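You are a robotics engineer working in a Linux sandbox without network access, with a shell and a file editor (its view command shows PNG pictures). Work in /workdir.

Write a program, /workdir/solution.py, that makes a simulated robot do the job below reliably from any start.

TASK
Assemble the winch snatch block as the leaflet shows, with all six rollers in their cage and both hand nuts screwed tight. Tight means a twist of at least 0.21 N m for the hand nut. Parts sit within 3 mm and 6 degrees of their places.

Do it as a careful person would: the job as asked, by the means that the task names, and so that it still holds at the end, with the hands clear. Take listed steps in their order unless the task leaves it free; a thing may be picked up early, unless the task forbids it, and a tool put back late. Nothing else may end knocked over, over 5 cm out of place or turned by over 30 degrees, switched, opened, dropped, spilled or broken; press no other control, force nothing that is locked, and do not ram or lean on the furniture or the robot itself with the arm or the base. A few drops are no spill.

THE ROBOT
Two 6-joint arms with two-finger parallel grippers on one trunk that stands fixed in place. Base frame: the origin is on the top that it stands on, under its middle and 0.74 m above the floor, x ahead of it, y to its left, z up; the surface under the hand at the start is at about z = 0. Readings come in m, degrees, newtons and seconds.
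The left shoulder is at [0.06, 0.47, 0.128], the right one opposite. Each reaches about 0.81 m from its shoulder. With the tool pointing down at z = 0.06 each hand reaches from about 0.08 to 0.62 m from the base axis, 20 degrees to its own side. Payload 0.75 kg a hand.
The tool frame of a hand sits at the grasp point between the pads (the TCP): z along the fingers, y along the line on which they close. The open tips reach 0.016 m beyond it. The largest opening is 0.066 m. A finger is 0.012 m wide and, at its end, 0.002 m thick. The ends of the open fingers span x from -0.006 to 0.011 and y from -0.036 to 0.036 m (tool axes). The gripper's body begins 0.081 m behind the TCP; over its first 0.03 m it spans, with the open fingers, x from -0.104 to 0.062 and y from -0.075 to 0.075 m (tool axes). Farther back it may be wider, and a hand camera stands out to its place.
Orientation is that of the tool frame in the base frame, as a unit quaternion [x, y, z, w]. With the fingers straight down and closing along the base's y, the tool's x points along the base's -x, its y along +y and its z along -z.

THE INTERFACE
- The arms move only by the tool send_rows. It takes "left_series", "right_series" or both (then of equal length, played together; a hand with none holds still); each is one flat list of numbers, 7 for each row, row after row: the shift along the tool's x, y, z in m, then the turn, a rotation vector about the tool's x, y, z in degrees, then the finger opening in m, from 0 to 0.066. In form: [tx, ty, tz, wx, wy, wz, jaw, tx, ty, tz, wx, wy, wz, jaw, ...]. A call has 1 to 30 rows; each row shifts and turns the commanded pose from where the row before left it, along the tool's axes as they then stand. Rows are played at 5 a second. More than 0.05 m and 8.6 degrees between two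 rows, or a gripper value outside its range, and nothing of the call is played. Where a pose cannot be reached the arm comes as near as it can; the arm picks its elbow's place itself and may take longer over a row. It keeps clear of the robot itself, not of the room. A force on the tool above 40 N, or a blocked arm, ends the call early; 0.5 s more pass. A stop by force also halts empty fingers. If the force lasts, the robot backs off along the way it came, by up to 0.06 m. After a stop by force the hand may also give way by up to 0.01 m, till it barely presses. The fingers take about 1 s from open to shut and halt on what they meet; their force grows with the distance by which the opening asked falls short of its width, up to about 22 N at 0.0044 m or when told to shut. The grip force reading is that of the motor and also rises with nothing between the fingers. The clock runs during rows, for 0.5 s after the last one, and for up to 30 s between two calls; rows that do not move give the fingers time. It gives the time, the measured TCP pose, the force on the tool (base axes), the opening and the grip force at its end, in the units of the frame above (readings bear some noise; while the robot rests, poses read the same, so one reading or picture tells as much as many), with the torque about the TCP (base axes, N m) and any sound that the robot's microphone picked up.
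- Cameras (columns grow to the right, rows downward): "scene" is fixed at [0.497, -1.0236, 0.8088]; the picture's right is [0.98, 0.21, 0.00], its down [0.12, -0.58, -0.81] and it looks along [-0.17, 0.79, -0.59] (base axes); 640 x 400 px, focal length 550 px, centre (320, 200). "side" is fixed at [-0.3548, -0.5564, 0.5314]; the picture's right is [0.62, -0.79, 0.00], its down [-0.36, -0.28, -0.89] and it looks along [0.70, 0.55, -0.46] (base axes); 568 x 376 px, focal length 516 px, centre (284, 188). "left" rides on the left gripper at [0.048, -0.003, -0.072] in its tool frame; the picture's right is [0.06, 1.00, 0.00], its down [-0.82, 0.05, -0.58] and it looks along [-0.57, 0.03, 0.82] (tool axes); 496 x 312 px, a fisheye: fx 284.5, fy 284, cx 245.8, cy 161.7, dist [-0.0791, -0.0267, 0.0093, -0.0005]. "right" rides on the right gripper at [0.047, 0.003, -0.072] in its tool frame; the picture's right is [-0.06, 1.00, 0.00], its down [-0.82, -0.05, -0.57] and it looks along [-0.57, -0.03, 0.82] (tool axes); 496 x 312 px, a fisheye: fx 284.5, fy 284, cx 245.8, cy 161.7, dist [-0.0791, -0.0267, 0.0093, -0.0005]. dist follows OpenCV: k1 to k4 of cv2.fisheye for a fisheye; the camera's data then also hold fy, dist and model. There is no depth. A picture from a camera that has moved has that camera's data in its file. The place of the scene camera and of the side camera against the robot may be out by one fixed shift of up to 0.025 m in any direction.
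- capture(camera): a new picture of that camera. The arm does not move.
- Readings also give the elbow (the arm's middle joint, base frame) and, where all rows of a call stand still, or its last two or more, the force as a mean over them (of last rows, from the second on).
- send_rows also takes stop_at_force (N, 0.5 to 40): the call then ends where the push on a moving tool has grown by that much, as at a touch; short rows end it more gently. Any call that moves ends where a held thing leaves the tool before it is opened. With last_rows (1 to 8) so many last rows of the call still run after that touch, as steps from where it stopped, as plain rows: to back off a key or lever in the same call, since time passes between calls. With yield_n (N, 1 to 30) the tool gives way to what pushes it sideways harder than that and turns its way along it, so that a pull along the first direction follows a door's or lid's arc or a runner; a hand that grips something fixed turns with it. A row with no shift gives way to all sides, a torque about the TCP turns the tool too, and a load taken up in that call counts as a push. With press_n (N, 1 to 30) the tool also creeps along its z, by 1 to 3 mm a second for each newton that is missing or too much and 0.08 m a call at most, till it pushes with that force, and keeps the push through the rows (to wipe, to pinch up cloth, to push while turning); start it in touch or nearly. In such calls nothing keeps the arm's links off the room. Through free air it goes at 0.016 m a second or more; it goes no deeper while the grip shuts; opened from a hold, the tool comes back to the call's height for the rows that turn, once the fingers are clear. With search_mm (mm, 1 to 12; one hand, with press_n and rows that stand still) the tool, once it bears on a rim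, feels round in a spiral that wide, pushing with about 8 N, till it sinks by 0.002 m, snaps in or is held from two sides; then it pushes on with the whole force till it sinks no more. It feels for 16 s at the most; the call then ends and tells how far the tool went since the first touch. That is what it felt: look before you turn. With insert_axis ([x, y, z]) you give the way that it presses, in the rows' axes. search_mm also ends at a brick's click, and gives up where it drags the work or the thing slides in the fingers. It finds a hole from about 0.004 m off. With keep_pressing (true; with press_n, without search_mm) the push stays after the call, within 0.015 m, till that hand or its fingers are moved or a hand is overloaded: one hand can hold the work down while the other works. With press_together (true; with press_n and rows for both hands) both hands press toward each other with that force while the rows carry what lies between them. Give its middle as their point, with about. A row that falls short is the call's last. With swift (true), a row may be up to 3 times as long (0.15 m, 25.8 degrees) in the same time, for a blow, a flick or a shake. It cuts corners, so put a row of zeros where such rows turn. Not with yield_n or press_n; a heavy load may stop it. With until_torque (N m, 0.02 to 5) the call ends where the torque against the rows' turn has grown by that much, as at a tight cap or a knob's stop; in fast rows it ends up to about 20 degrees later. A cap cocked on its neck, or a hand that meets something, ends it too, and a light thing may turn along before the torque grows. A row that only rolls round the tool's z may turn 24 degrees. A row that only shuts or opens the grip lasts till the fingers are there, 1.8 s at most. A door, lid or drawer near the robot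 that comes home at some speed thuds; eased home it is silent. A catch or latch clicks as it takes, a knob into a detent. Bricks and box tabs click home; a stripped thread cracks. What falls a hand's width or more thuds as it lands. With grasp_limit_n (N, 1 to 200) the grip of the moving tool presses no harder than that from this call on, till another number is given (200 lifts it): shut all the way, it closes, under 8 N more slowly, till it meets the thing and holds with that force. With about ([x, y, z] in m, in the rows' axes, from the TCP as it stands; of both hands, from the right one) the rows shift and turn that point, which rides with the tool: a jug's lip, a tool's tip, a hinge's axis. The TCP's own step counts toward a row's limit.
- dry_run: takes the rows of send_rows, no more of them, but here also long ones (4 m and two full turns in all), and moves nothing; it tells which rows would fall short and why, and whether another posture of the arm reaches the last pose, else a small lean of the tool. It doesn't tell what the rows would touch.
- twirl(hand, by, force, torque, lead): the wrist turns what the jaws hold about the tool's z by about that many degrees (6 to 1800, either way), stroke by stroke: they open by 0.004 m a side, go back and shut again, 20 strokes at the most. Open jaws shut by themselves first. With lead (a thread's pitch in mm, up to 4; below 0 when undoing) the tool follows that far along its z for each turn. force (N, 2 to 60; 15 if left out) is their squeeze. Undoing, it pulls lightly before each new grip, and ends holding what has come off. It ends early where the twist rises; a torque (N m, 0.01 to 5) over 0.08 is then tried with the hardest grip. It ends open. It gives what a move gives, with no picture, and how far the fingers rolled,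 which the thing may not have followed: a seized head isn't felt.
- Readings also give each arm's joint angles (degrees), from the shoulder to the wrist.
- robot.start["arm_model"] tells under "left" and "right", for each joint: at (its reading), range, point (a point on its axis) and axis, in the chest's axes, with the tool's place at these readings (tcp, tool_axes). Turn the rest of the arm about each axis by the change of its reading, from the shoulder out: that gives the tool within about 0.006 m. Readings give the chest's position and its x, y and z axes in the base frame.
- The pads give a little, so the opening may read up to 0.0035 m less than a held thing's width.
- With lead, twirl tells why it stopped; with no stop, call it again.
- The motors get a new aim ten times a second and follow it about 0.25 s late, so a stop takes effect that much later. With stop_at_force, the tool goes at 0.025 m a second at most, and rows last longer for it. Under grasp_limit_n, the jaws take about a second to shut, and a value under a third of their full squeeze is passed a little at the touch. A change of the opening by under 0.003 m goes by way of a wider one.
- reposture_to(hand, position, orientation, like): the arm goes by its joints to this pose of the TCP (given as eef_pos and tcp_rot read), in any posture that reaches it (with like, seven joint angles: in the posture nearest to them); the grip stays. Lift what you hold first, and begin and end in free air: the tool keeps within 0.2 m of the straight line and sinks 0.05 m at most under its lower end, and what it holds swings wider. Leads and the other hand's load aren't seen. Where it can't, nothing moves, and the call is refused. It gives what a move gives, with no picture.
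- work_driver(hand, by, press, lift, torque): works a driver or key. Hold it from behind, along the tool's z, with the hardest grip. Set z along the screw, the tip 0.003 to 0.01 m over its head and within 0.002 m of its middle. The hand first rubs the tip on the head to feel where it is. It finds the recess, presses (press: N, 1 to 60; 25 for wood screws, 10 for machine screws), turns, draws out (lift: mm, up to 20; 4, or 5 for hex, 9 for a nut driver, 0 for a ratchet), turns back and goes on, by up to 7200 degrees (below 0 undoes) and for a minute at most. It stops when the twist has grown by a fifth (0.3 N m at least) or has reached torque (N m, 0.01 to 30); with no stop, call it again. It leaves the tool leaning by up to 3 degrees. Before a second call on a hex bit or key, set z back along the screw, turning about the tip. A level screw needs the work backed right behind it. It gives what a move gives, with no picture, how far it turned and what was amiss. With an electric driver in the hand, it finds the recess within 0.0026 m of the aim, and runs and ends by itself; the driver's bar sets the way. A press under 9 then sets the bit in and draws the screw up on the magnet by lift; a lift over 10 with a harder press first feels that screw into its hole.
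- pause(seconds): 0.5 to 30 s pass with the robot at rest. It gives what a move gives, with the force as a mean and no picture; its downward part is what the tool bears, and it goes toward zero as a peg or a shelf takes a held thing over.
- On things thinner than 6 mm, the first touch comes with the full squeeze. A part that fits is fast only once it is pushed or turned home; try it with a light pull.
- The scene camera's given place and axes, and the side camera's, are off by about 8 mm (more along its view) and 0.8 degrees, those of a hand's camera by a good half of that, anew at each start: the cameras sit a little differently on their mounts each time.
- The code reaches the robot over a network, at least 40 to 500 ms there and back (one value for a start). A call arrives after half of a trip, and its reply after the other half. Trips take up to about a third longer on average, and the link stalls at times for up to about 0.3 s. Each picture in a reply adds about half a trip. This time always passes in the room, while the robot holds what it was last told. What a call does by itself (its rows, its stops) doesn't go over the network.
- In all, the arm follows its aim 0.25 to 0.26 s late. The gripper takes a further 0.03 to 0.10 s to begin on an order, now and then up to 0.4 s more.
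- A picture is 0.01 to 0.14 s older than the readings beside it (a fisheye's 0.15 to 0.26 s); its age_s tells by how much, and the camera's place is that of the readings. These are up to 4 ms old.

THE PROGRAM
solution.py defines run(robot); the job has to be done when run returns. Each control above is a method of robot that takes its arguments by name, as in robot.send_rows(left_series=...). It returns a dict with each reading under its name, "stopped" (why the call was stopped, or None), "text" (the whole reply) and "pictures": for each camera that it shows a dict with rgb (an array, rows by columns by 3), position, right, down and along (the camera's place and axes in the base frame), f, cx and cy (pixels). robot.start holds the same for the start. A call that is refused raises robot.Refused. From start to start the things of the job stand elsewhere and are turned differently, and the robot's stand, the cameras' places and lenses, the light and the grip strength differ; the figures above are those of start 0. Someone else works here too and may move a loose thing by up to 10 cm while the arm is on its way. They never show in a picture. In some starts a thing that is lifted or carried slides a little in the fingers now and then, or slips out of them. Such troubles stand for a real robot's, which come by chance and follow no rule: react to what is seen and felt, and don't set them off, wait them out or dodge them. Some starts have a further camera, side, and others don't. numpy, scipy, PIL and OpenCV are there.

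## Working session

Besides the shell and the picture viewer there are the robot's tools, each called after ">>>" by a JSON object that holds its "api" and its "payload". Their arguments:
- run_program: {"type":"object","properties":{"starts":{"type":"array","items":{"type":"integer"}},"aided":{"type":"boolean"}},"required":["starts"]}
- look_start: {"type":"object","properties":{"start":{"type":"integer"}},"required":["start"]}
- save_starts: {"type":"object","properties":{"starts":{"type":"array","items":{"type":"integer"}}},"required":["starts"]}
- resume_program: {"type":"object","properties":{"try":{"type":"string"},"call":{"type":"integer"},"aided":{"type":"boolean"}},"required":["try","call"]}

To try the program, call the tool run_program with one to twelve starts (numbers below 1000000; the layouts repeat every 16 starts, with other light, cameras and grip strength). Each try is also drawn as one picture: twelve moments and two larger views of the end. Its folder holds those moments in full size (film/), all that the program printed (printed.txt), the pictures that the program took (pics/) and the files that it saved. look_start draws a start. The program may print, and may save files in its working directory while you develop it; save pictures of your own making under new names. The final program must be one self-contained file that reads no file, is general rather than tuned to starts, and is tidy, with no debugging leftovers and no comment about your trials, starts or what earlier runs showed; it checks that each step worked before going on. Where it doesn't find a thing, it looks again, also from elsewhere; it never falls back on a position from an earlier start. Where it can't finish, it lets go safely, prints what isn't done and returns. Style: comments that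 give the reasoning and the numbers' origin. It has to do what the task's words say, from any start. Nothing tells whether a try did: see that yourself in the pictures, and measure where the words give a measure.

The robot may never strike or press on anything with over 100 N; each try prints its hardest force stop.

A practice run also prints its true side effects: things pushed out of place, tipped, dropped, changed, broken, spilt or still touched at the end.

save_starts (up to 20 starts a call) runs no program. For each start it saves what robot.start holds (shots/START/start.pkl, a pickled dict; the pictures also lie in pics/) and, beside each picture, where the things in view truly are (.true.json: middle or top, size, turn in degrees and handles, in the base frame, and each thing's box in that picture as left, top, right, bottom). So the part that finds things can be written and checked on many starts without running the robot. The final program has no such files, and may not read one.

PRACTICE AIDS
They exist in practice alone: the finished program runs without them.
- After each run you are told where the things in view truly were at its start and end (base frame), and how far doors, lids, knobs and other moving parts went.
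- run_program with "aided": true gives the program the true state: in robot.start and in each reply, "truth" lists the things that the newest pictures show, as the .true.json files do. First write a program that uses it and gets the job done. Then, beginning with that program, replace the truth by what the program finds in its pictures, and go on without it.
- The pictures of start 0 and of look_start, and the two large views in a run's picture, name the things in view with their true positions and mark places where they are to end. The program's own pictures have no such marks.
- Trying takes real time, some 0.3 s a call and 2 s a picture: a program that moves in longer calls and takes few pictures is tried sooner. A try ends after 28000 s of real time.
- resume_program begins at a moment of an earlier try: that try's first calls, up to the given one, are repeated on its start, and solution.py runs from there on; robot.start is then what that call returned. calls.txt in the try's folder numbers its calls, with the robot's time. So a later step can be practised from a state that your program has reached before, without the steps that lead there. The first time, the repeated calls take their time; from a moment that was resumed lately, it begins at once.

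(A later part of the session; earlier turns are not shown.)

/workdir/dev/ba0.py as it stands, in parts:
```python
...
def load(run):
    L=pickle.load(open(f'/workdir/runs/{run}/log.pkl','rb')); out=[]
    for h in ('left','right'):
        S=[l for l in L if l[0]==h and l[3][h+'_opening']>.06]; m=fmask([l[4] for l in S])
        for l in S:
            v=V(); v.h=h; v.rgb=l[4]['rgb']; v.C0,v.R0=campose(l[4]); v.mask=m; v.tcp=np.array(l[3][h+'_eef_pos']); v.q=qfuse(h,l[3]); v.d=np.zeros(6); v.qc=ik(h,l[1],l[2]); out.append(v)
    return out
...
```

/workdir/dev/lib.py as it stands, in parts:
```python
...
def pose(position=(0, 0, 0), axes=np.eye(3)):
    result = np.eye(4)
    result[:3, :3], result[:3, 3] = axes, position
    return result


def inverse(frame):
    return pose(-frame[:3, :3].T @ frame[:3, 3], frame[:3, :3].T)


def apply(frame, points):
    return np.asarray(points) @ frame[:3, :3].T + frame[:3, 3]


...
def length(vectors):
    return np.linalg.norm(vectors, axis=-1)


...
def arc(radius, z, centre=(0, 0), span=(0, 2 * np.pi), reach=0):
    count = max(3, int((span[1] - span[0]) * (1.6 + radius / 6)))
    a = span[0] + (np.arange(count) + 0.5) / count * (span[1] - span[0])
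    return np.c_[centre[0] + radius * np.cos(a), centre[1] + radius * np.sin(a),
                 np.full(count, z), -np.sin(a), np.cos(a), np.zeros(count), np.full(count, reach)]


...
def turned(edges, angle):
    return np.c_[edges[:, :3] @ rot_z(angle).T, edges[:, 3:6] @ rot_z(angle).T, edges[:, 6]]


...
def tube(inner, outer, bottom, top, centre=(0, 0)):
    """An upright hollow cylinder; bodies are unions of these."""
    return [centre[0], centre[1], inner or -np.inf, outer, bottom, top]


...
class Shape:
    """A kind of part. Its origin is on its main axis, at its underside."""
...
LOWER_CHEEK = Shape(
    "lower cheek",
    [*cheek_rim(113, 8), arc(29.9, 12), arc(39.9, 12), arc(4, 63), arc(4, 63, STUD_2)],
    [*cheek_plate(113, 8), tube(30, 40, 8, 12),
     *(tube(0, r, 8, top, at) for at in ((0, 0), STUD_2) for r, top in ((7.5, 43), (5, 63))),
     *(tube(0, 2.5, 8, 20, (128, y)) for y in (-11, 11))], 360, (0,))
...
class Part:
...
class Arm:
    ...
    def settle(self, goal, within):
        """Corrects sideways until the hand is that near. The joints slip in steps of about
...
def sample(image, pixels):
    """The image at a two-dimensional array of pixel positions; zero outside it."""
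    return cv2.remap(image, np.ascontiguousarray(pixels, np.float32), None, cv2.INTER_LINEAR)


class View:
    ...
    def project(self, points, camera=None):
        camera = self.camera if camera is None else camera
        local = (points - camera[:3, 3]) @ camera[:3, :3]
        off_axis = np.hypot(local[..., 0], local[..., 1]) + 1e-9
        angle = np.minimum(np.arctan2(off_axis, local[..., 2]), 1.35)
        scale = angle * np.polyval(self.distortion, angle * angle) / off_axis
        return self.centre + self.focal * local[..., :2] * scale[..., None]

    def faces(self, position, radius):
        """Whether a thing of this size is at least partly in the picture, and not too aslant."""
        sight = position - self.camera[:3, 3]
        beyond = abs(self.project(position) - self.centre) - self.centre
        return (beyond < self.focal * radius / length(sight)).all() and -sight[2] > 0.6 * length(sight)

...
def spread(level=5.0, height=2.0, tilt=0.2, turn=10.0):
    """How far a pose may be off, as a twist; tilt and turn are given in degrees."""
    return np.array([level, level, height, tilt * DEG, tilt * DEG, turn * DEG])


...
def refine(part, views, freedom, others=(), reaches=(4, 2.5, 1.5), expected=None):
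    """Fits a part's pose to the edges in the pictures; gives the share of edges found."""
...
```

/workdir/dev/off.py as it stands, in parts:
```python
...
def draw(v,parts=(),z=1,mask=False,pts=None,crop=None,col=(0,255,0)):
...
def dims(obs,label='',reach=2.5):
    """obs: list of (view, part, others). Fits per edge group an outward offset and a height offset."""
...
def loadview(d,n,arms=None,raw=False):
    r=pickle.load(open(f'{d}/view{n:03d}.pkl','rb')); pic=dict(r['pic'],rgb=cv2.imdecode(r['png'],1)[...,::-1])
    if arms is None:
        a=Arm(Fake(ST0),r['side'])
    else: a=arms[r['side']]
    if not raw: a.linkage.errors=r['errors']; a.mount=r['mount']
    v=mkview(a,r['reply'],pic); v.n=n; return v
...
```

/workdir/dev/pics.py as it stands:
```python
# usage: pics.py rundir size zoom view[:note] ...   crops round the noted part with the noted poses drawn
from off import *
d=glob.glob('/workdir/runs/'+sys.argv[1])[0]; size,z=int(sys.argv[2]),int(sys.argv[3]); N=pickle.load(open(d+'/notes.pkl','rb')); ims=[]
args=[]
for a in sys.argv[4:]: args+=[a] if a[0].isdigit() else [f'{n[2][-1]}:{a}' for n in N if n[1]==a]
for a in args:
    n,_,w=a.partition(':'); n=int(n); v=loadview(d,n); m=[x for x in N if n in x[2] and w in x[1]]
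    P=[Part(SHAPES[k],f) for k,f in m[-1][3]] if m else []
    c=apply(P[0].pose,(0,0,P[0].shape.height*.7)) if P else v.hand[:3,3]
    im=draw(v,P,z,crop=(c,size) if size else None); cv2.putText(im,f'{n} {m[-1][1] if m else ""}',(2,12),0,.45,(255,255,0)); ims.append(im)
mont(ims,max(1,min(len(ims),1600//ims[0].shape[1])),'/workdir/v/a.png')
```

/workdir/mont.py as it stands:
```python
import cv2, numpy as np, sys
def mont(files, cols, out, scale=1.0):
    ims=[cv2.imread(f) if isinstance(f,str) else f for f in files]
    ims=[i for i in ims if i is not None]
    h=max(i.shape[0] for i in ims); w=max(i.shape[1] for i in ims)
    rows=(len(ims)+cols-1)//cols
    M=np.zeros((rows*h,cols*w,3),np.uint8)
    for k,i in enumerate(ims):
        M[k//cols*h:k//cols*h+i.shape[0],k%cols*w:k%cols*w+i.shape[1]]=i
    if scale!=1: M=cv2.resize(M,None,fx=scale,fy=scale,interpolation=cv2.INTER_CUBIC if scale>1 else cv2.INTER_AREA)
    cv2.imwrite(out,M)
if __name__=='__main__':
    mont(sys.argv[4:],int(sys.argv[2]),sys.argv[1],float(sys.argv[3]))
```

```bash
cd /workdir; grep -v found runs/010_start0/log.txt | cut -c1-200 | head -120
```

```text
c44 errors [0.2 -0.1 0.9 -0.8 -0.0 -0.7 0.2 0.5 -0.1 -0.6 0.4 -1.3 -0.1 -0.4 -0.3 -1.6 -0.4 0.1]
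c44 errors [0.5 -0.5 -0.6 -1.1 -1.1 -0.5 -0.1 -0.4 -0.8 -0.4 -0.4 1.3 -0.2 -0.4 0.6 -0.2 -0.2 0.1]
c44 STATE stock cpu 43
c52 picked v22 lower cheek s0.70 [234.7 94.5 0.6][0.1 0.0 -149.6] 
c58 closed v23 lower cheek s0.70 [234.7 94.5 0.6][0.1 0.0 -149.6] inhand [0.1 0.1 -24.3][0.1 1.1 -89.9] 15 15.70
c58 fit v23 lower cheek s0.80 [234.7 94.4 0.8][0.2 0.4 -149.3] inhand [0.2 0.1 -24.1][-0.3 1.4 -89.6] 
c60 lifted v24 lower cheek s0.61 [231.5 106.5 13.5][3.8 -1.9 -149.6] inhand [1.2 2.3 -24.9][3.2 0.2 -89.9] 16.50
c69 lower 6 [-1.8 3.4 -8.5] 2.93 [-2.1 7.4 12.7]
c70 lower 6 [-3.3 6.0 -4.8] 5.30 [-1.1 4.3 14.3]
c79 picked v26 upper cheek s0.82 [442.0 374.3 12.1][0.1 0.1 -90.5] 
c89 closed v27 upper cheek s0.82 [442.0 374.3 12.1][0.1 0.1 -90.5] inhand [-0.4 48.0 -5.3][1.0 -0.1 -90.2] 18 17.30
c89 fit v27 upper cheek s0.82 [442.7 374.3 12.3][-0.1 0.0 -90.4] inhand [0.2 48.0 -5.0][0.9 -0.1 -90.1] 
c91 lifted v28 upper cheek s0.81 [439.3 374.7 36.4][-0.7 2.0 -90.6] inhand [0.3 48.0 -5.2][0.6 -0.2 -90.1] 17.30
c96 lower 6 [-1.1 0.7 -6.0] 2.90 [1.8 -1.4 6.0]
c97 lower 6 [-1.4 0.6 -5.2] 8.08 [0.6 -1.1 20.2]
c106 picked v30 sheave s0.63 [308.9 389.2 4.0][0.1 0.0 0.0] 
c118 closed v31 sheave s0.63 [308.9 389.2 4.0][0.1 0.0 0.0] inhand [-0.4 41.8 -5.7][0.8 0.7 30.1] 26 25.90
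c118 fit v31 sheave s0.68 [309.3 389.1 5.1][-0.3 -0.5 0.0] inhand [0.0 41.9 -4.6][0.7 0.0 30.1] 
c120 lifted v32 sheave s0.71 [306.2 390.0 36.6][-0.6 0.4 -0.1] inhand [0.1 41.7 -4.6][1.1 -0.4 30.1] 25.90
c124 lower 6 [-1.4 0.3 -5.8] 1.51 [-0.6 -0.3 11.5]
c125 lower 6 [-1.9 0.5 -3.7] 5.39 [-3.4 2.8 21.3]
c134 picked v34 washer s0.87 [332.7 -219.9 12.5][-0.0 -0.1 0.0] 
c139 closed v35 washer s0.87 [332.7 -219.9 12.5][-0.0 -0.1 0.0] inhand [-0.5 0.0 2.4][0.3 0.6 -45.1] 56 53.40
c139 fit v35 washer s0.76 [332.7 -219.6 12.7][-0.2 -0.6 0.0] inhand [-0.3 0.2 2.6][-0.1 0.4 -45.1] 
c141 lifted v36 washer s0.70 [328.5 -223.8 38.6][-1.4 0.3 -0.3] inhand [-0.2 0.2 2.4][-0.3 0.3 -45.1] 53.40
c153 lower 6 [-0.2 -0.9 -5.4] 3.29 [-6.4 -5.8 6.3]
c154 lower 5.61 [-1.8 -2.0 -5.0] 8.51 [-2.8 -4.6 12.9]
c163 picked v38 eye s0.74 [149.6 -145.2 -0.6][0.5 -0.6 -143.3] 
c168 closed v39 eye s0.74 [149.6 -145.2 -0.6][0.5 -0.6 -143.3] inhand [30.5 0.7 -4.8][0.3 0.8 180.0] 16 17.70
c168 fit v39 eye s0.75 [150.2 -145.8 -0.2][0.4 -0.6 -143.7] inhand [30.6 -0.2 -4.4][0.2 0.9 179.5] 
c170 lifted v40 eye s0.61 [149.6 -154.4 29.8][-1.0 -0.0 -144.4] inhand [30.7 -0.6 -4.2][1.2 1.2 179.1] 17.70
c174 lower 6 [0.1 -0.5 -5.2] 0.69 [0.1 0.7 4.8]
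c175 lower 5.39 [-0.1 -1.6 -4.1] 5.02 [-0.1 -1.5 18.1]
c184 picked v42 cage s0.73 [424.1 121.6 -0.2][-0.0 0.2 28.4] 
c189 closed v43 cage s0.73 [424.1 121.6 -0.2][-0.0 0.2 28.4] inhand [-1.1 -0.2 -12.7][0.9 1.0 60.1] 56 54.70
c189 fit v43 cage s0.57 [424.9 121.8 -0.0][-0.0 0.5 28.4] inhand [-0.5 0.4 -12.5][0.7 1.3 60.1] 
c191 lifted v44 cage s0.55 [420.0 128.5 21.1][0.7 1.9 28.0] inhand [-0.6 0.4 -12.4][0.5 1.2 60.1] 54.70
c198 lower 6 [-0.3 0.5 -5.4] 2.79 [-4.6 4.0 3.6]
c199 lower 5.56 [-2.4 2.1 -5.1] 8.07 [1.4 -2.1 9.6]
c208 picked v46 inner race s0.58 [491.5 -229.2 4.5][0.0 -0.1 -0.0] 
c214 closed v47 inner race s0.58 [491.5 -229.2 4.5][0.0 -0.1 -0.0] inhand [0.5 -0.1 -11.4][-0.2 0.5 -0.1] 32 31.10
c214 fit v47 inner race s0.59 [491.5 -229.1 4.9][-0.2 -0.5 -0.0] inhand [0.5 0.1 -11.1][-0.4 0.1 -0.1] 
c216 lifted v48 inner race s0.57 [485.5 -232.3 21.7][-2.0 1.2 -0.1] inhand [0.6 0.0 -11.1][-1.0 -0.1 -0.1] 31.10
c221 lower 6 [0.2 0.2 -6.1] 1.61 [1.1 0.9 5.1]
c222 lower 6 [-1.2 -0.4 -5.2] 6.71 [4.0 2.3 11.3]
c230 picked v50 hand nut s0.63 [385.9 -385.3 -1.3][0.0 0.0 37.1] 
c239 closed v51 hand nut s0.63 [385.9 -385.3 -1.3][0.0 0.0 37.1] inhand [0.5 0.1 -4.2][-0.3 0.6 22.7] 30 31.30
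c239 fit v51 hand nut s0.57 [386.3 -385.3 -1.2][-0.1 0.2 36.7] inhand [0.9 0.0 -4.2][-0.4 0.8 22.4] 
c241 lifted v52 hand nut s0.64 [380.8 -387.8 26.8][-0.7 2.1 37.0] inhand [0.9 -0.1 -4.2][-0.7 1.2 22.8] 31.30
c250 lower 6 [-0.5 1.1 -4.2] 1.19 [0.8 0.2 3.1]
c251 lower 4.40 [-1.4 0.8 -2.9] 4.26 [-0.3 0.4 12.9]
c252 lower 3.06 [-2.0 0.6 -2.2] 6.64 [-2.0 -3.2 17.4]
c260 picked v54 bush s0.72 [132.7 -276.6 0.8][0.0 0.0 -0.1] 
c266 closed v55 bush s0.72 [132.7 -276.6 0.8][0.0 0.0 -0.1] inhand [-0.3 -0.1 -16.8][0.6 0.7 -74.8] 24.40 24.10
c266 fit v55 bush s0.76 [132.7 -275.8 0.3][0.4 -0.7 -0.1] inhand [0.5 0.2 -17.3][0.0 0.1 -74.8] 
c268 lifted v56 bush s0.77 [130.1 -282.7 36.3][-0.3 -0.9 -0.4] inhand [0.7 0.2 -17.4][0.0 -0.3 -74.8] 24.10
c273 lower 6 [0.0 0.8 -5.0] 1.58 [-1.0 0.3 14.5]
c274 lower 5.22 [-0.5 -1.5 -1.1] 2.92 [-0.1 -0.8 17.3]
c275 lower 1.35 [-0.6 -1.6 -0.8] 3.90 [-1.2 0.0 18.3]
c276 lower 0.97 [-0.5 -1.8 0.2] 3.86 [-1.0 -3.3 19.6]
c284 picked v58 roller s0.67 [320.9 -315.7 3.8][-0.0 0.0 -0.0] 
c289 closed v59 roller s0.67 [320.9 -315.7 3.8][-0.0 0.0 -0.0] inhand [0.2 0.5 -10.4][0.8 0.3 -90.1] 12 10.90
c289 fit v59 roller s0.63 [321.2 -315.7 3.8][-0.1 0.1 -0.0] inhand [0.2 0.2 -10.5][0.9 0.4 -90.1] 
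c291 lifted v60 roller s0.65 [315.1 -319.5 34.5][-1.0 1.0 -0.1] inhand [0.2 0.2 -10.6][0.9 0.7 -90.1] 10.80
c295 lower 6 [0.4 -0.3 -5.1] 0.46 [2.4 -0.4 3.6]
c296 lower 5.30 [-0.4 -0.6 -3.7] 4.33 [-1.5 -1.2 15.6]
c297 lower 3.87 [-0.9 -1.4 0.2] 4.31 [-0.7 -0.6 15.2]
c306 lower 6 [-1.0 1.2 -5.6] 2.54 [-2.0 0.0 19.8]
c307 !! send_rows stopped in row 2 (left hand): the force on the tool passed its limit at 48 N (the readings are from after the stop); the commanded pose is now the measured one | clock: 382.1 / left 
Traceback (most recent call last):
  File "solution.py", line 1187, in run
    try: main(robot)
         ~~~~^^^^^^^
  File "solution.py", line 1214, in main
    a.jaw=30; b.travel(a,raised(g,40)); a.approach(raised(g,6)); b.lower(a,raised(g,-3)); b.park(a)
                                                                 ~~~~~~~^^^^^^^^^^^^^^^^
  File "solution.py", line 1135, in lower
    arm._send([raised(arm.aim, -step / 2), raised(arm.aim, -step)])
    ~~~~~~~~~^^^^^^^^^^^^^^^^^^^^^^^^^^^^^^^^^^^^^^^^^^^^^^^^^^^^^^
  File "solution.py", line 435, in _send
    raise Setback(f"the {self.side} arm stopped: "
<run_path>.Setback: the left arm stopped: stopped in row 2 (left hand): the force on the tool passed its limit at 48 N (the readings are from after the stop); the commanded pose is now the measured on
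```

```bash
cd /workdir; ./py dev/pics.py 010_start0 0 1 lifted
```

```text
(no output)
```

View /workdir/v/a.png

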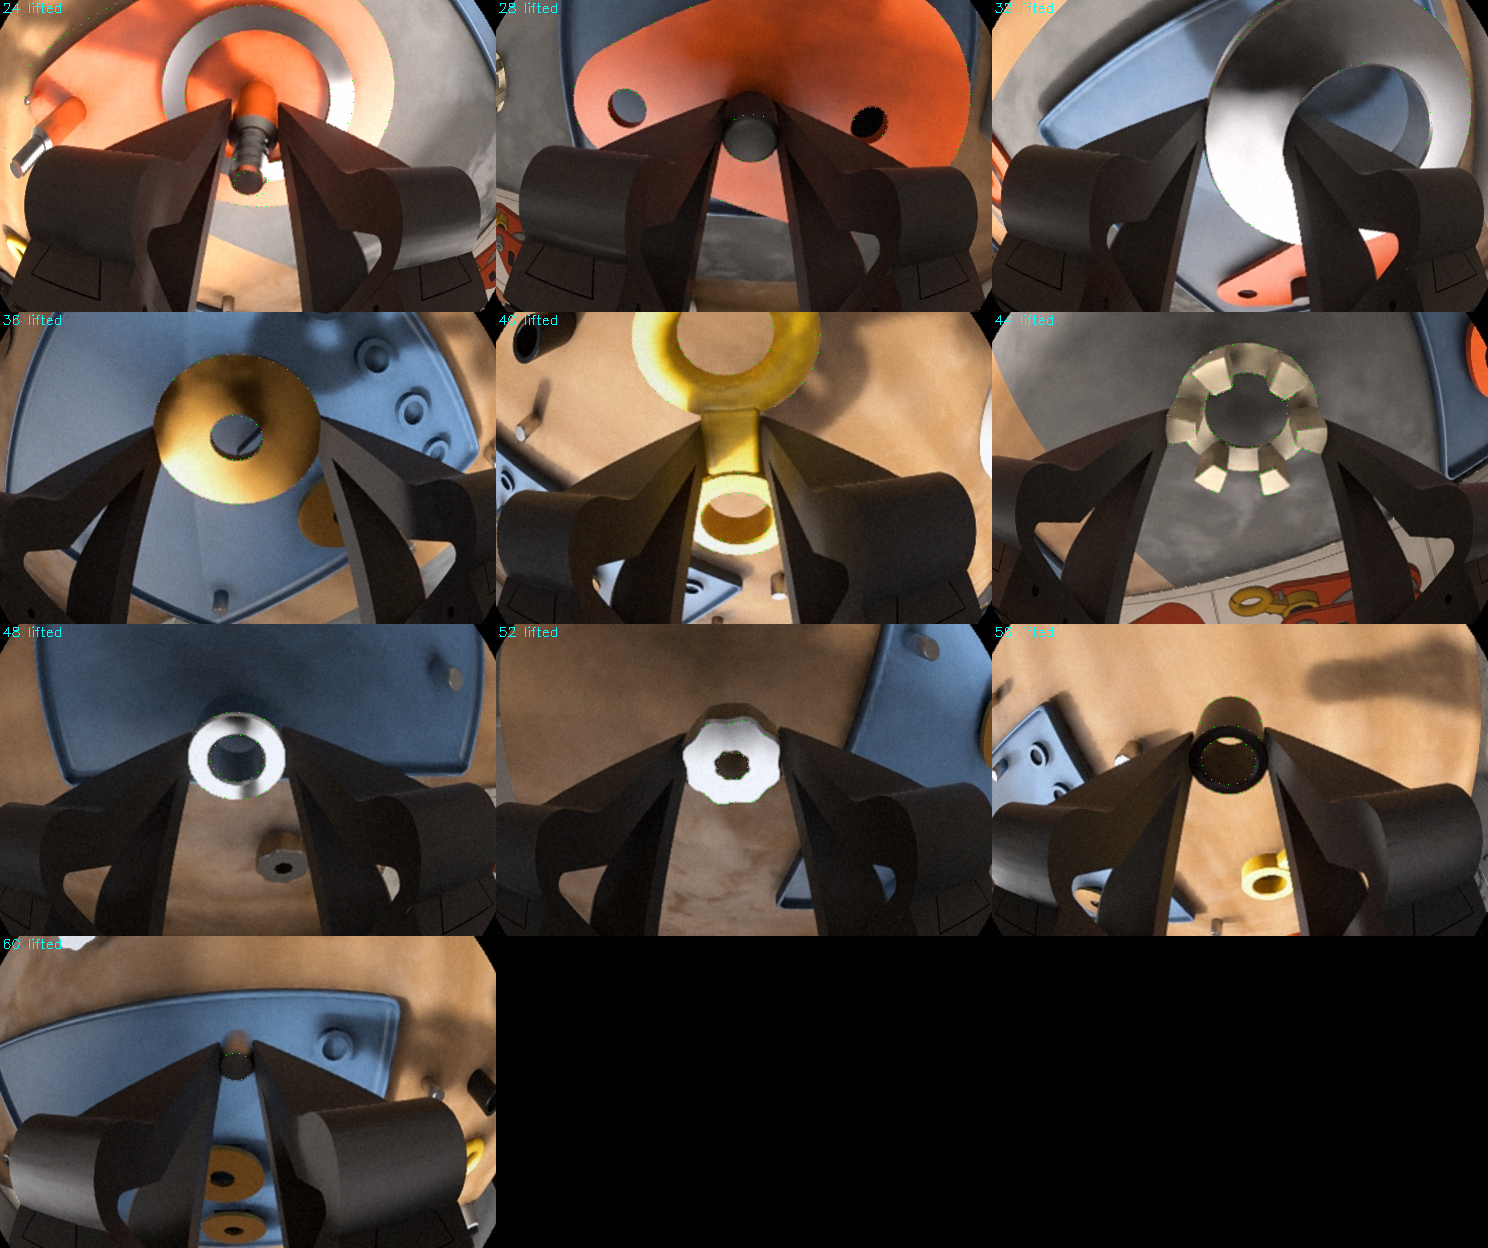

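```bash
cd /workdir; for s in 1 10; do echo; grep -E "closed|lifted|SETB|!!|no grip" runs/010_start$s/log.txt | sed -E 's/\[[-0-9. ]+\]\[[-0-9. ]+\] inhand//' | cut -c1-150; grep lower\  runs/010_start$s/log.txt | tail -5; done; sed -n 80,92p runs/010_start0/calls.txt | cut -c1-200; ./py dev/pics.py 010_start10 0 1 lifted
```

```text
c57 closed v23 lower cheek s0.71  [0.3 0.0 -24.5][-0.5 1.0 90.1] 15 15.80
c59 lifted v24 lower cheek s0.52  [1.5 -1.5 -25.1][-2.2 -0.6 89.8] 16.30
c80 closed v27 upper cheek s0.86  [-0.4 48.0 -7.5][1.0 0.4 -90.1] 18 17.30
c82 lifted v28 upper cheek s0.80  [0.3 47.8 -7.9][0.7 -0.6 -90.3] 17.30
c115 closed v31 sheave s0.63  [-1.8 40.8 -6.4][0.6 0.6 30.1] 26 26.00
c117 lifted v32 sheave s0.70  [0.7 41.4 -6.4][1.7 0.1 30.2] 26.00
c137 closed v35 washer s0.89  [-0.2 -0.1 2.5][0.1 0.5 -59.8] 56 55.30
c139 lifted v36 washer s0.70  [0.1 0.2 2.3][0.1 -0.4 -59.9] 55.30
c166 closed v39 eye s0.69  [30.3 -0.2 -3.3][0.2 0.4 -179.9] 16 17.70
c168 lifted v40 eye s0.15  [30.4 0.4 -3.5][-0.3 0.3 -178.9] 18.50
c169 !! send_rows stopped in row 1 (right hand): the held thing left the tool; the commanded pose is now the measured one | clock: 226.1 / right joint
c169 SETBACK eye s0.15 [464.1 -168.0 22.7][-0.1 1.8 -88.5] the right arm stopped: stopped in row 1 (right hand): the held thing left the tool; the com
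c182 closed v43 cage s0.70  [0.0 0.2 -12.4][-0.8 0.8 120.3] 56 54.50
c184 lifted v44 cage s0.66  [0.3 -0.2 -12.6][-1.1 0.8 120.2] 54.50
c213 closed v47 inner race s0.69  [4.9 0.4 -9.8][0.3 -24.3 104.8] 32 30.50
c215 lifted v48 inner race s0.78  [4.6 0.3 -9.3][0.2 -24.1 104.8] 30.50
c241 closed v51 hand nut s0.68  [0.6 0.1 -3.7][0.6 0.6 -22.6] 30 31.20
c243 lifted v52 hand nut s0.55  [0.6 0.2 -2.6][-0.5 -1.5 -23.6] 31.20
c269 closed v55 bush s0.52  [-1.5 -0.0 -11.7][-0.2 12.2 -15.2] 24.40 24.00
c271 lifted v56 bush s0.70  [-0.6 -0.1 -9.9][-0.3 10.7 -15.2] 24.00
c294 closed v59 roller s0.89  [-0.5 0.0 -11.1][0.5 0.9 -60.4] 12 10.70
c296 lifted v60 roller s0.84  [-0.5 0.1 -11.2][0.4 1.1 -60.4] 10.70
c305 lower 6 [-0.0 -1.4 -5.1] 4.70 [-2.7 -5.5 5.1]
c306 lower 5.31 [-2.0 -4.1 -5.1] 9.97 [-0.1 -2.9 11.7]
c323 lower 4.65 [-1.2 0.0 -4.3] 4.54 [-5.0 5.6 7.5]
c324 lower 4.54 [-1.1 0.3 -4.3] 9.09 [-5.3 5.1 19.7]
c333 lower 5.86 [-0.5 -0.7 -5.0] 5.16 [0.2 -7.4 11.3]

c60 closed v23 lower cheek s0.75  [-0.0 -0.2 -24.0][-0.3 0.6 -89.8] 15 15.70
c62 lifted v24 lower cheek s0.78  [0.2 0.3 -24.0][0.5 0.3 -88.0] 15.80
c83 closed v27 upper cheek s0.86  [0.2 47.8 -7.0][-0.2 0.5 -89.8] 18 17.20
c85 lifted v28 upper cheek s0.81  [0.4 47.5 -7.1][-0.5 0.0 -89.9] 17.20
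c105 closed v31 sheave s0.54  [0.1 41.7 -8.5][-0.4 0.7 30.1] 26 26.30
c107 lifted v32 sheave s0.78  [0.2 41.6 -8.6][-0.4 -0.2 30.0] 26.30
c126 closed v35 washer s0.69  [1.0 -0.3 3.9][0.3 0.3 -44.9] 56 53.40
c128 lifted v36 washer s0.59  [0.7 -0.0 5.2][-1.5 -0.8 -44.8] 53.40
c153 closed v39 eye s0.58  [31.5 1.6 -2.8][0.1 -0.2 -179.9] 16 17.70
c155 lifted v40 eye s0.71  [30.8 -0.5 -1.7][0.2 0.2 179.1] 17.70
c177 closed v43 cage s0.36  [0.4 -0.1 -12.3][-0.6 0.2 59.8] 56 0.00
c179 lifted v44 cage s0.03  [0.6 -0.2 -12.3][-0.3 0.6 59.4] 0.00
c208 closed v47 inner race s0.68  [0.4 0.5 -12.1][0.5 0.8 -60.1] 32 31.00
c210 lifted v48 inner race s0.52  [0.4 0.2 -11.4][0.2 -0.0 -60.1] 31.00
c230 closed v51 hand nut s0.52  [0.1 0.3 -5.4][0.8 0.5 -67.5] 30 31.20
c232 lifted v52 hand nut s0.61  [0.7 0.1 -5.7][0.4 1.8 -67.5] 31.20
c239 !! send_rows stopped in row 2 (right hand): the force on the tool passed its limit at 44 N (the readings are from after the stop); the commanded 
c239 SETBACK hand nut s0.61 [160.0 -232.9 30.7][-3.1 -0.1 0.5] the right arm stopped: stopped in row 2 (right hand): the force on the tool passed its 
c251 closed v55 bush s0.55  [-2.6 0.7 -14.6][-0.2 11.4 -45.0] 24.40 23.60
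c253 lifted v56 bush s0.71  [-2.9 0.1 -13.1][0.4 9.9 -45.1] 23.60
c270 closed v59 roller s0.83  [0.3 0.3 -10.2][-0.1 0.6 -74.9] 12 10.80
c272 lifted v60 roller s0.57  [0.1 -0.0 -10.4][0.0 1.0 -74.9] 10.80
c285 lower 4.66 [-4.3 -2.4 -3.6] 7.10 [-1.1 -0.4 19.1]
c294 lower 6 [0.2 0.9 -4.9] 2.49 [0.0 2.1 17.3]
c295 lower 5.14 [0.2 1.9 -5.1] 7.81 [0.0 2.5 34.7]
c301 lower 6 [0.1 -0.4 -5.7] 2.97 [1.2 4.6 14.3]
c302 lower 5.88 [0.0 -0.7 -5.7] 8.90 [0.7 1.6 21.8]
80 144.8 s send_rows
81 146.0 s send_rows
82 146.8 s send_rows
83 147.7 s send_rows
84 148.5 s send_rows
85 149.3 s send_rows
86 150.2 s send_rows
87 151.0 s send_rows
88 152.4 s send_rows
89 152.6 s capture
90 154.1 s send_rows
91 154.2 s capture
92 155.4 s send_rows
```

View /workdir/v/a.png

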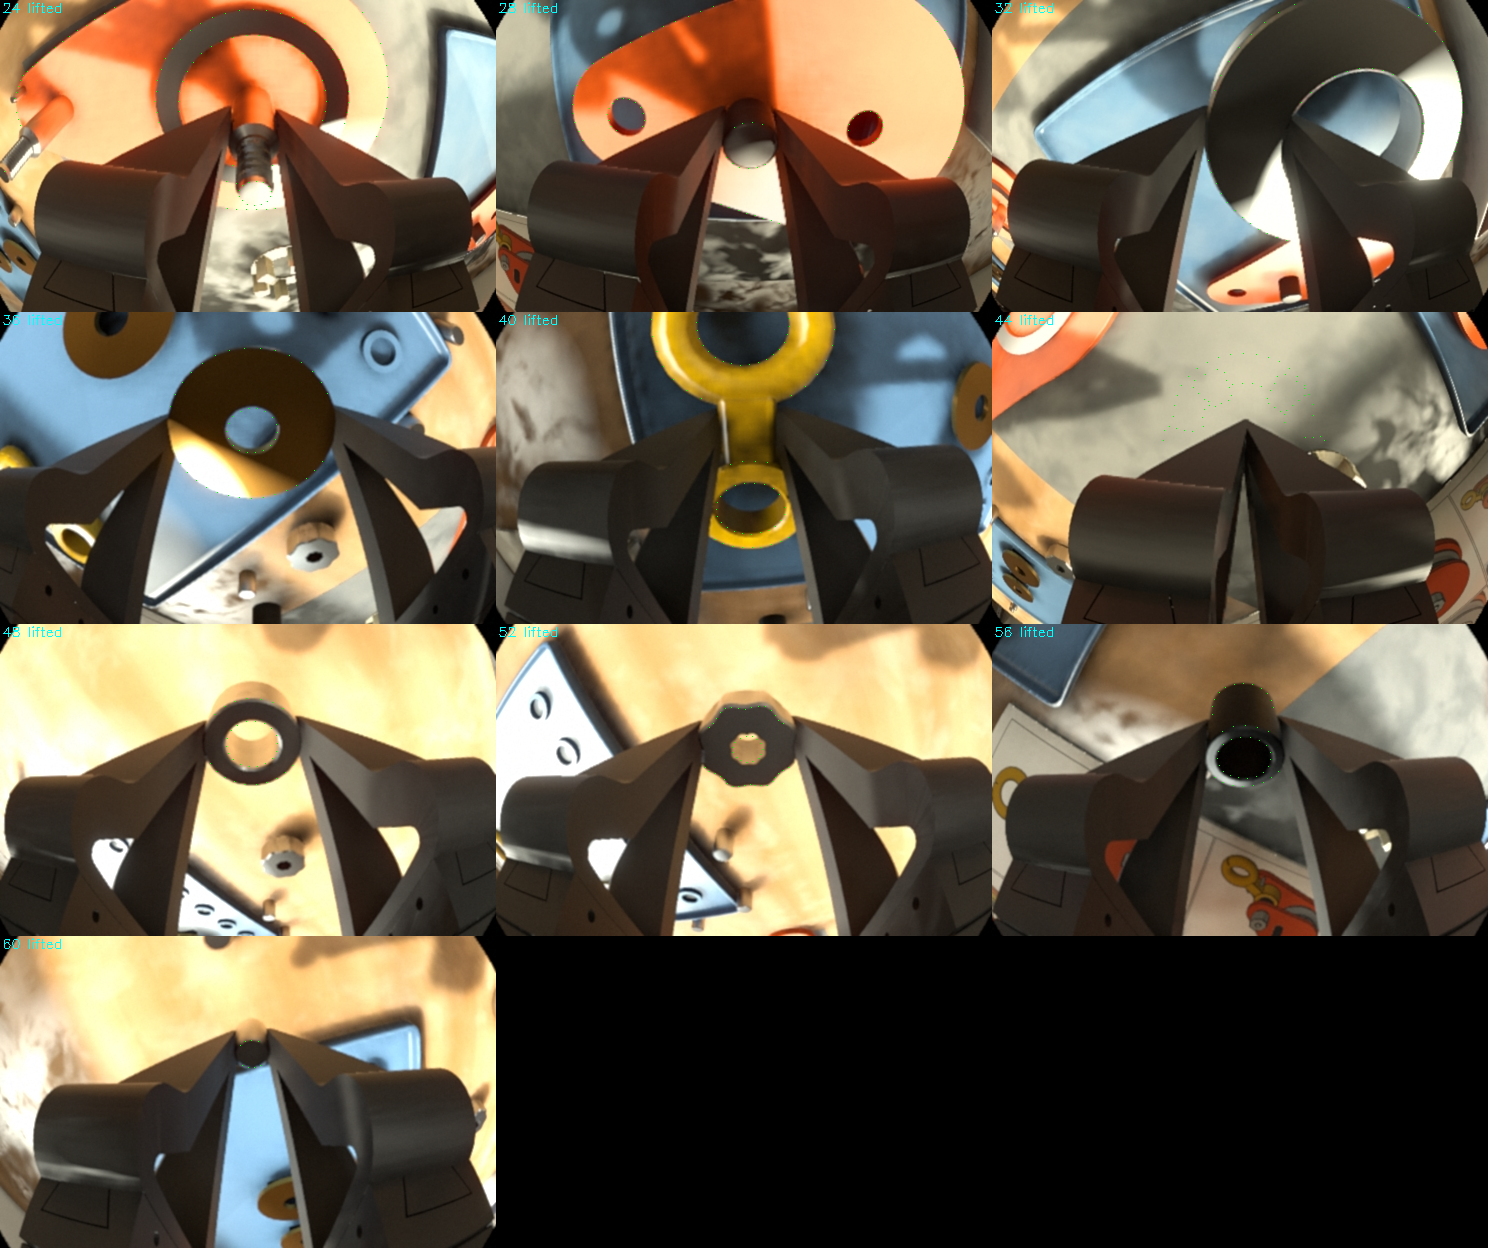

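```bash
cd /workdir; ./py dev/pics.py 010_start10 0 1 41 42 43 50 51 52; cp v/a.png v/b.png; ./py dev/pics.py 010_start1 0 1 38 39 40; python3 -c "
import cv2,numpy as np
cv2.imwrite('v/a.png',np.vstack([cv2.imread('v/b.png'),cv2.imread('v/a.png')]))"; grep -n -A4 "c232" runs/010_start10/log.txt | cut -c1-600; grep -A3 "found.*cage" runs/010_start10/log.txt | head -2; sed -n 230,240p runs/010_start10/calls.txt
```

```text
70:c232 lifted v52 hand nut s0.61 [160.0 -232.9 30.7][-3.1 -0.1 0.5] inhand [0.7 0.1 -5.7][0.4 1.8 -67.5] 31.20
71-c236 lower 6 [-0.6 -0.5 -4.1] 0.00 [-0.7 1.6 3.7]
72-c237 lower 4.31 [-0.8 -1.0 -2.5] 2.66 [-0.9 -1.9 18.9]
73-c238 lower 2.66 [-0.8 -1.6 -1.8] 4.69 [-2.8 -3.5 25.7]
74-c239 !! send_rows stopped in row 2 (right hand): the force on the tool passed its limit at 44 N (the readings are from after the stop); the commanded pose is now the measured one | clock: 308.4 / right joints allow a turn about the tool's z of: [170.0, -170.0] / stops so far: 1, the hardest at 44 N / stopped in row 2 (right hand): the force on the tool passed its limit at 44 N (the readings are from after the stop); the commanded pose is now the measured one
c44 found cage s0.64 [393.7 128.2 -0.1][0.0 -0.0 11.2] 0.52
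c44 found inner race s0.63 [122.0 -322.2 -0.2][0.0 -0.0 0.0] 0.55
230 299.4 s capture
231 300.9 s send_rows
232 301.1 s capture
233 302.1 s send_rows
234 303.2 s send_rows
235 304.0 s send_rows
236 305.0 s send_rows
237 306.0 s send_rows
238 307.0 s send_rows
239 308.4 s send_rows
240 309.8 s send_rows
```

View /workdir/v/a.png

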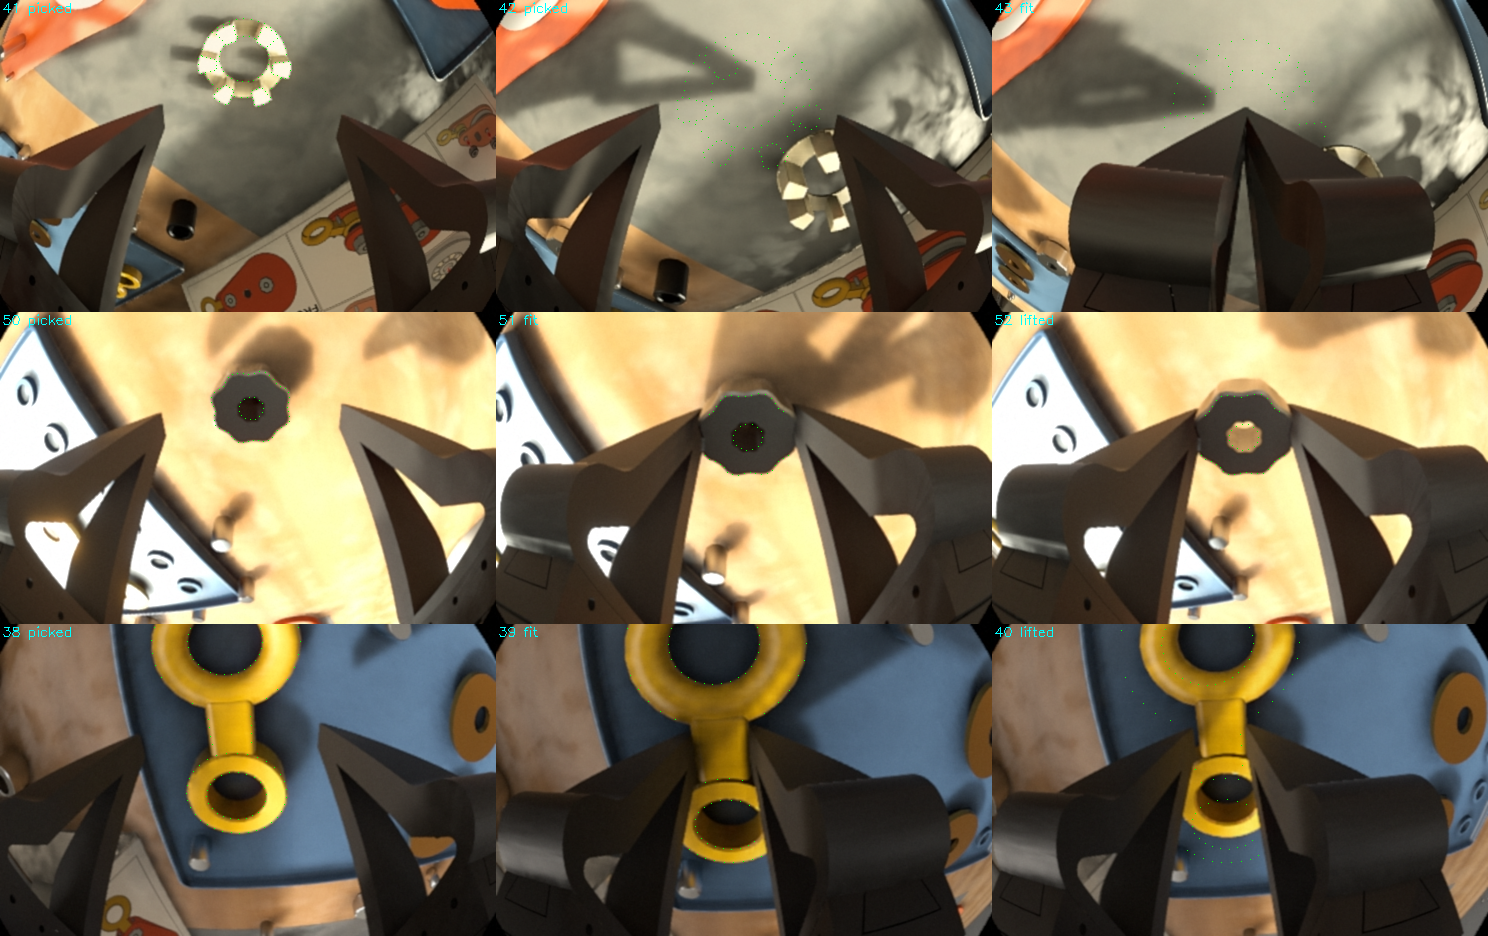

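```bash
cd /workdir
cat > /tmp/t4.py <<'E'
from off import *
ims=[]
for s in (0,1,10):
    d=f'/workdir/runs/010_start{s}'; N=pickle.load(open(d+'/notes.pkl','rb'))
    f=[n for n in N if n[1]=='picked'][0][3][0][1]; p=Part(LOWER_CHEEK,f); ref=loadview(d,22); arms={'left':ref.arm}
    V=[loadview(d,n,arms,True) for n in [*range(9),21,22]]
    for c in ((0,0,42),(112,0,30)):
        c=apply(f,c); W=sorted([v for v in V if v.faces(c,-15) and sample(v.clear,v.project(c[None,None]))[0,0]],key=lambda v:length(v.camera[:3,3]-c))
        ims+=[draw(v,[p],4,crop=(c,380),pts=v.project(apply(f,[(128,11,20),(128,-11,20),(128,11,8),(128,-11,8)]))) for v in W[:2]]
mont(ims,4,'/workdir/v/a.png')
E
./py /tmp/t4.py
```

```text
(no output)
```

View /workdir/v/a.png

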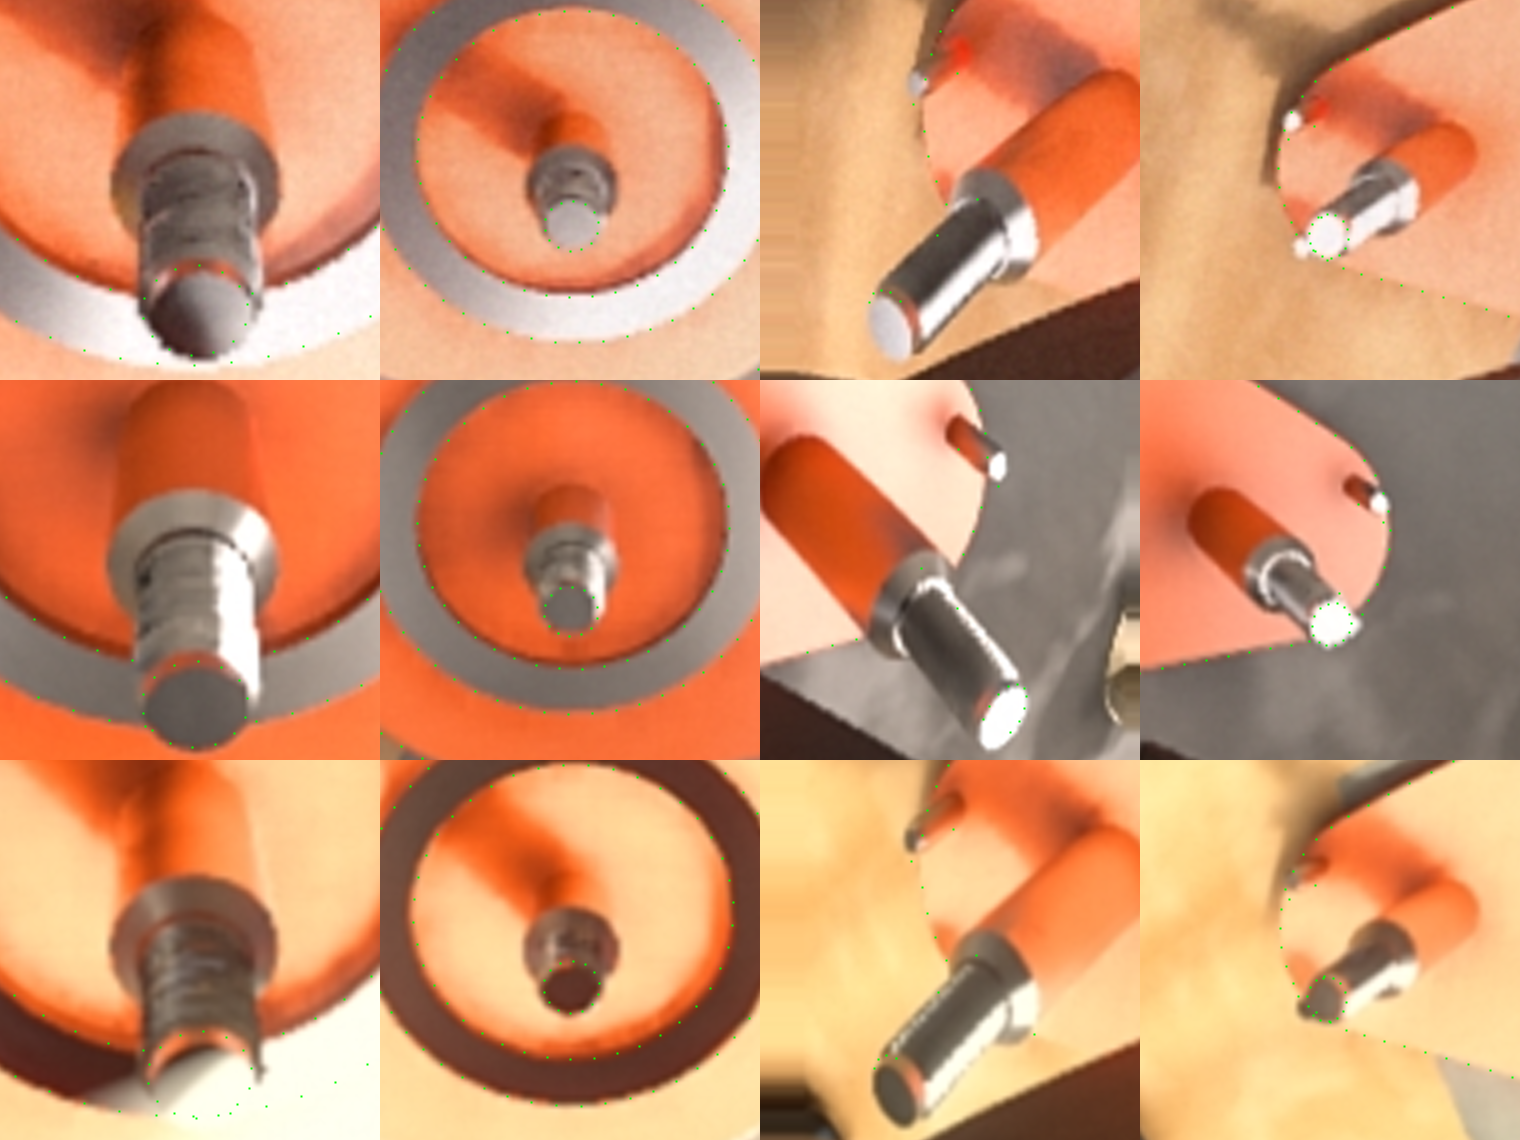

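```bash
cd /workdir; cat > /tmp/t4.py <<'E'
from off import *
for s in (0,1,10):
    d=f'/workdir/runs/010_start{s}'; N=pickle.load(open(d+'/notes.pkl','rb'))
    f=[n for n in N if n[1]=='picked'][0][3][0][1]; p=Part(LOWER_CHEEK,f); arms={'left':loadview(d,22).arm,'right':loadview(d,34).arm}
    V=[loadview(d,n,arms,True) for n in range(23)]
    refine(p,V,spread()); f=p.pose
    for c,r in (((128.5,11.5,20),1.7),((128.5,-11.5,20),1.7),((95,0,43),7.7),((0,0,43),7.7),((95,0,63),4),((0,0,63),4)):
        sh=Shape('x',[turned(arc(r,0),a) for a in (0,.2,.4)],[tube(0,r,-10,0),tube(0,5,0,20 if r>7 else .01)]); q=Part(sh,pose(apply(f,c)))
        W=[v for v in V if v.faces(q.position,0) and length(v.camera[:3,3]-q.position)<290]
        refine(q,W,spread(2,3),(),(4,3,2,1.5,1.5)); print(c,apply(inverse(f),q.position),round(q.support,2),end=' '); dims([(v,q,()) for v in W],reach=1.5)
E
./py /tmp/t4.py; ./py dev/pics.py 010_start0 400 3 37 38 39 40; cp v/a.png v/b.png;  ./py dev/pics.py 010_start0 400 5 58 60 44 48; python3 -c "
import cv2,numpy as np
cv2.imwrite('v/a.png',np.vstack([cv2.imread('v/b.png'),cv2.imread('v/a.png')]))"
```

```text
(128.5, 11.5, 20) [129.22  12.44  21.24] 0.16 x  6 [2,0,0] dr-0.03 dz+0.16 s0.13; [2,1,0] dr+0.09 dz+0.09 s0.17; [1,1,0] dr+0.07 dz+0.17 s0.20
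(128.5, -11.5, 20) [129.3  -11.86  21.1 ] 0.16 x  5 [2,0,0] dr+0.05 dz-0.02 s0.17; [2,1,0] dr-0.07 dz+0.15 s0.15; [1,1,0] dr-0.07 dz+0.03 s0.15
(95, 0, 43) [95.01  0.12 40.92] 0.7 x  8 [8,1,0] dr+0.11 dz+0.09 s0.70
(0, 0, 43) [-0.21  0.16 40.42] 0.69 x  9 [8,1,0] dr+0.02 dz+0.01 s0.69
(95, 0, 63) [95.13  0.08 62.99] 0.68 x  8 [4,1,0] dr-0.12 dz+0.02 s0.68
(0, 0, 63) [-0.45  0.18 63.44] 0.54 x  9 [4,1,0] dr-0.10 dz+0.05 s0.55
(128.5, 11.5, 20) [129.61  13.05  17.54] 0.24 x  6 [2,0,0] dr+0.22 dz+0.10 s0.28; [2,1,0] dr+0.21 dz+0.06 s0.27; [1,1,0] dr+0.14 dz+0.03 s0.26
(128.5, -11.5, 20) [128.52 -13.83  17.14] 0.28 x  6 [2,0,0] dr+0.32 dz-0.21 s0.27; [2,1,0] dr+0.18 dz-0.34 s0.31; [1,1,0] dr+0.21 dz-0.18 s0.34
(95, 0, 43) [94.78  0.23 41.22] 0.61 x  8 [8,1,0] dr+0.18 dz+0.15 s0.63
(0, 0, 43) [ 0.12 -0.15 40.41] 0.64 x  8 [8,1,0] dr+0.21 dz+0.31 s0.67
(95, 0, 63) [94.51  0.17 63.72] 0.68 x  7 [4,1,0] dr+0.08 dz+0.06 s0.69
(0, 0, 63) [-0.11 -0.05 62.31] 0.46 x  8 [4,1,0] dr+0.01 dz+0.02 s0.45
(128.5, 11.5, 20) [128.59  12.12  19.16] 0.17 x  7 [2,0,0] dr-0.26 dz+0.07 s0.18; [2,1,0] dr-0.34 dz+0.21 s0.23; [1,1,0] dr-0.19 dz-0.06 s0.16
(128.5, -11.5, 20) [129.31 -12.5   20.83] 0.18 x  7 [2,0,0] dr+0.06 dz-0.17 s0.17; [2,1,0] dr-0.05 dz-0.02 s0.17; [1,1,0] dr+0.01 dz-0.04 s0.19
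(95, 0, 43) [94.96  0.36 41.2 ] 0.62 x  9 [8,1,0] dr-0.00 dz-0.02 s0.62
(0, 0, 43) [ 0.06  0.35 40.57] 0.68 x  7 [8,1,0] dr-0.07 dz-0.13 s0.68
(95, 0, 63) [95.15 -0.05 63.61] 0.61 x  8 [4,1,0] dr-0.32 dz+0.32 s0.68
(0, 0, 63) [-0.01  0.15 62.34] 0.51 x  9 [4,1,0] dr-0.01 dz+0.04 s0.51
```

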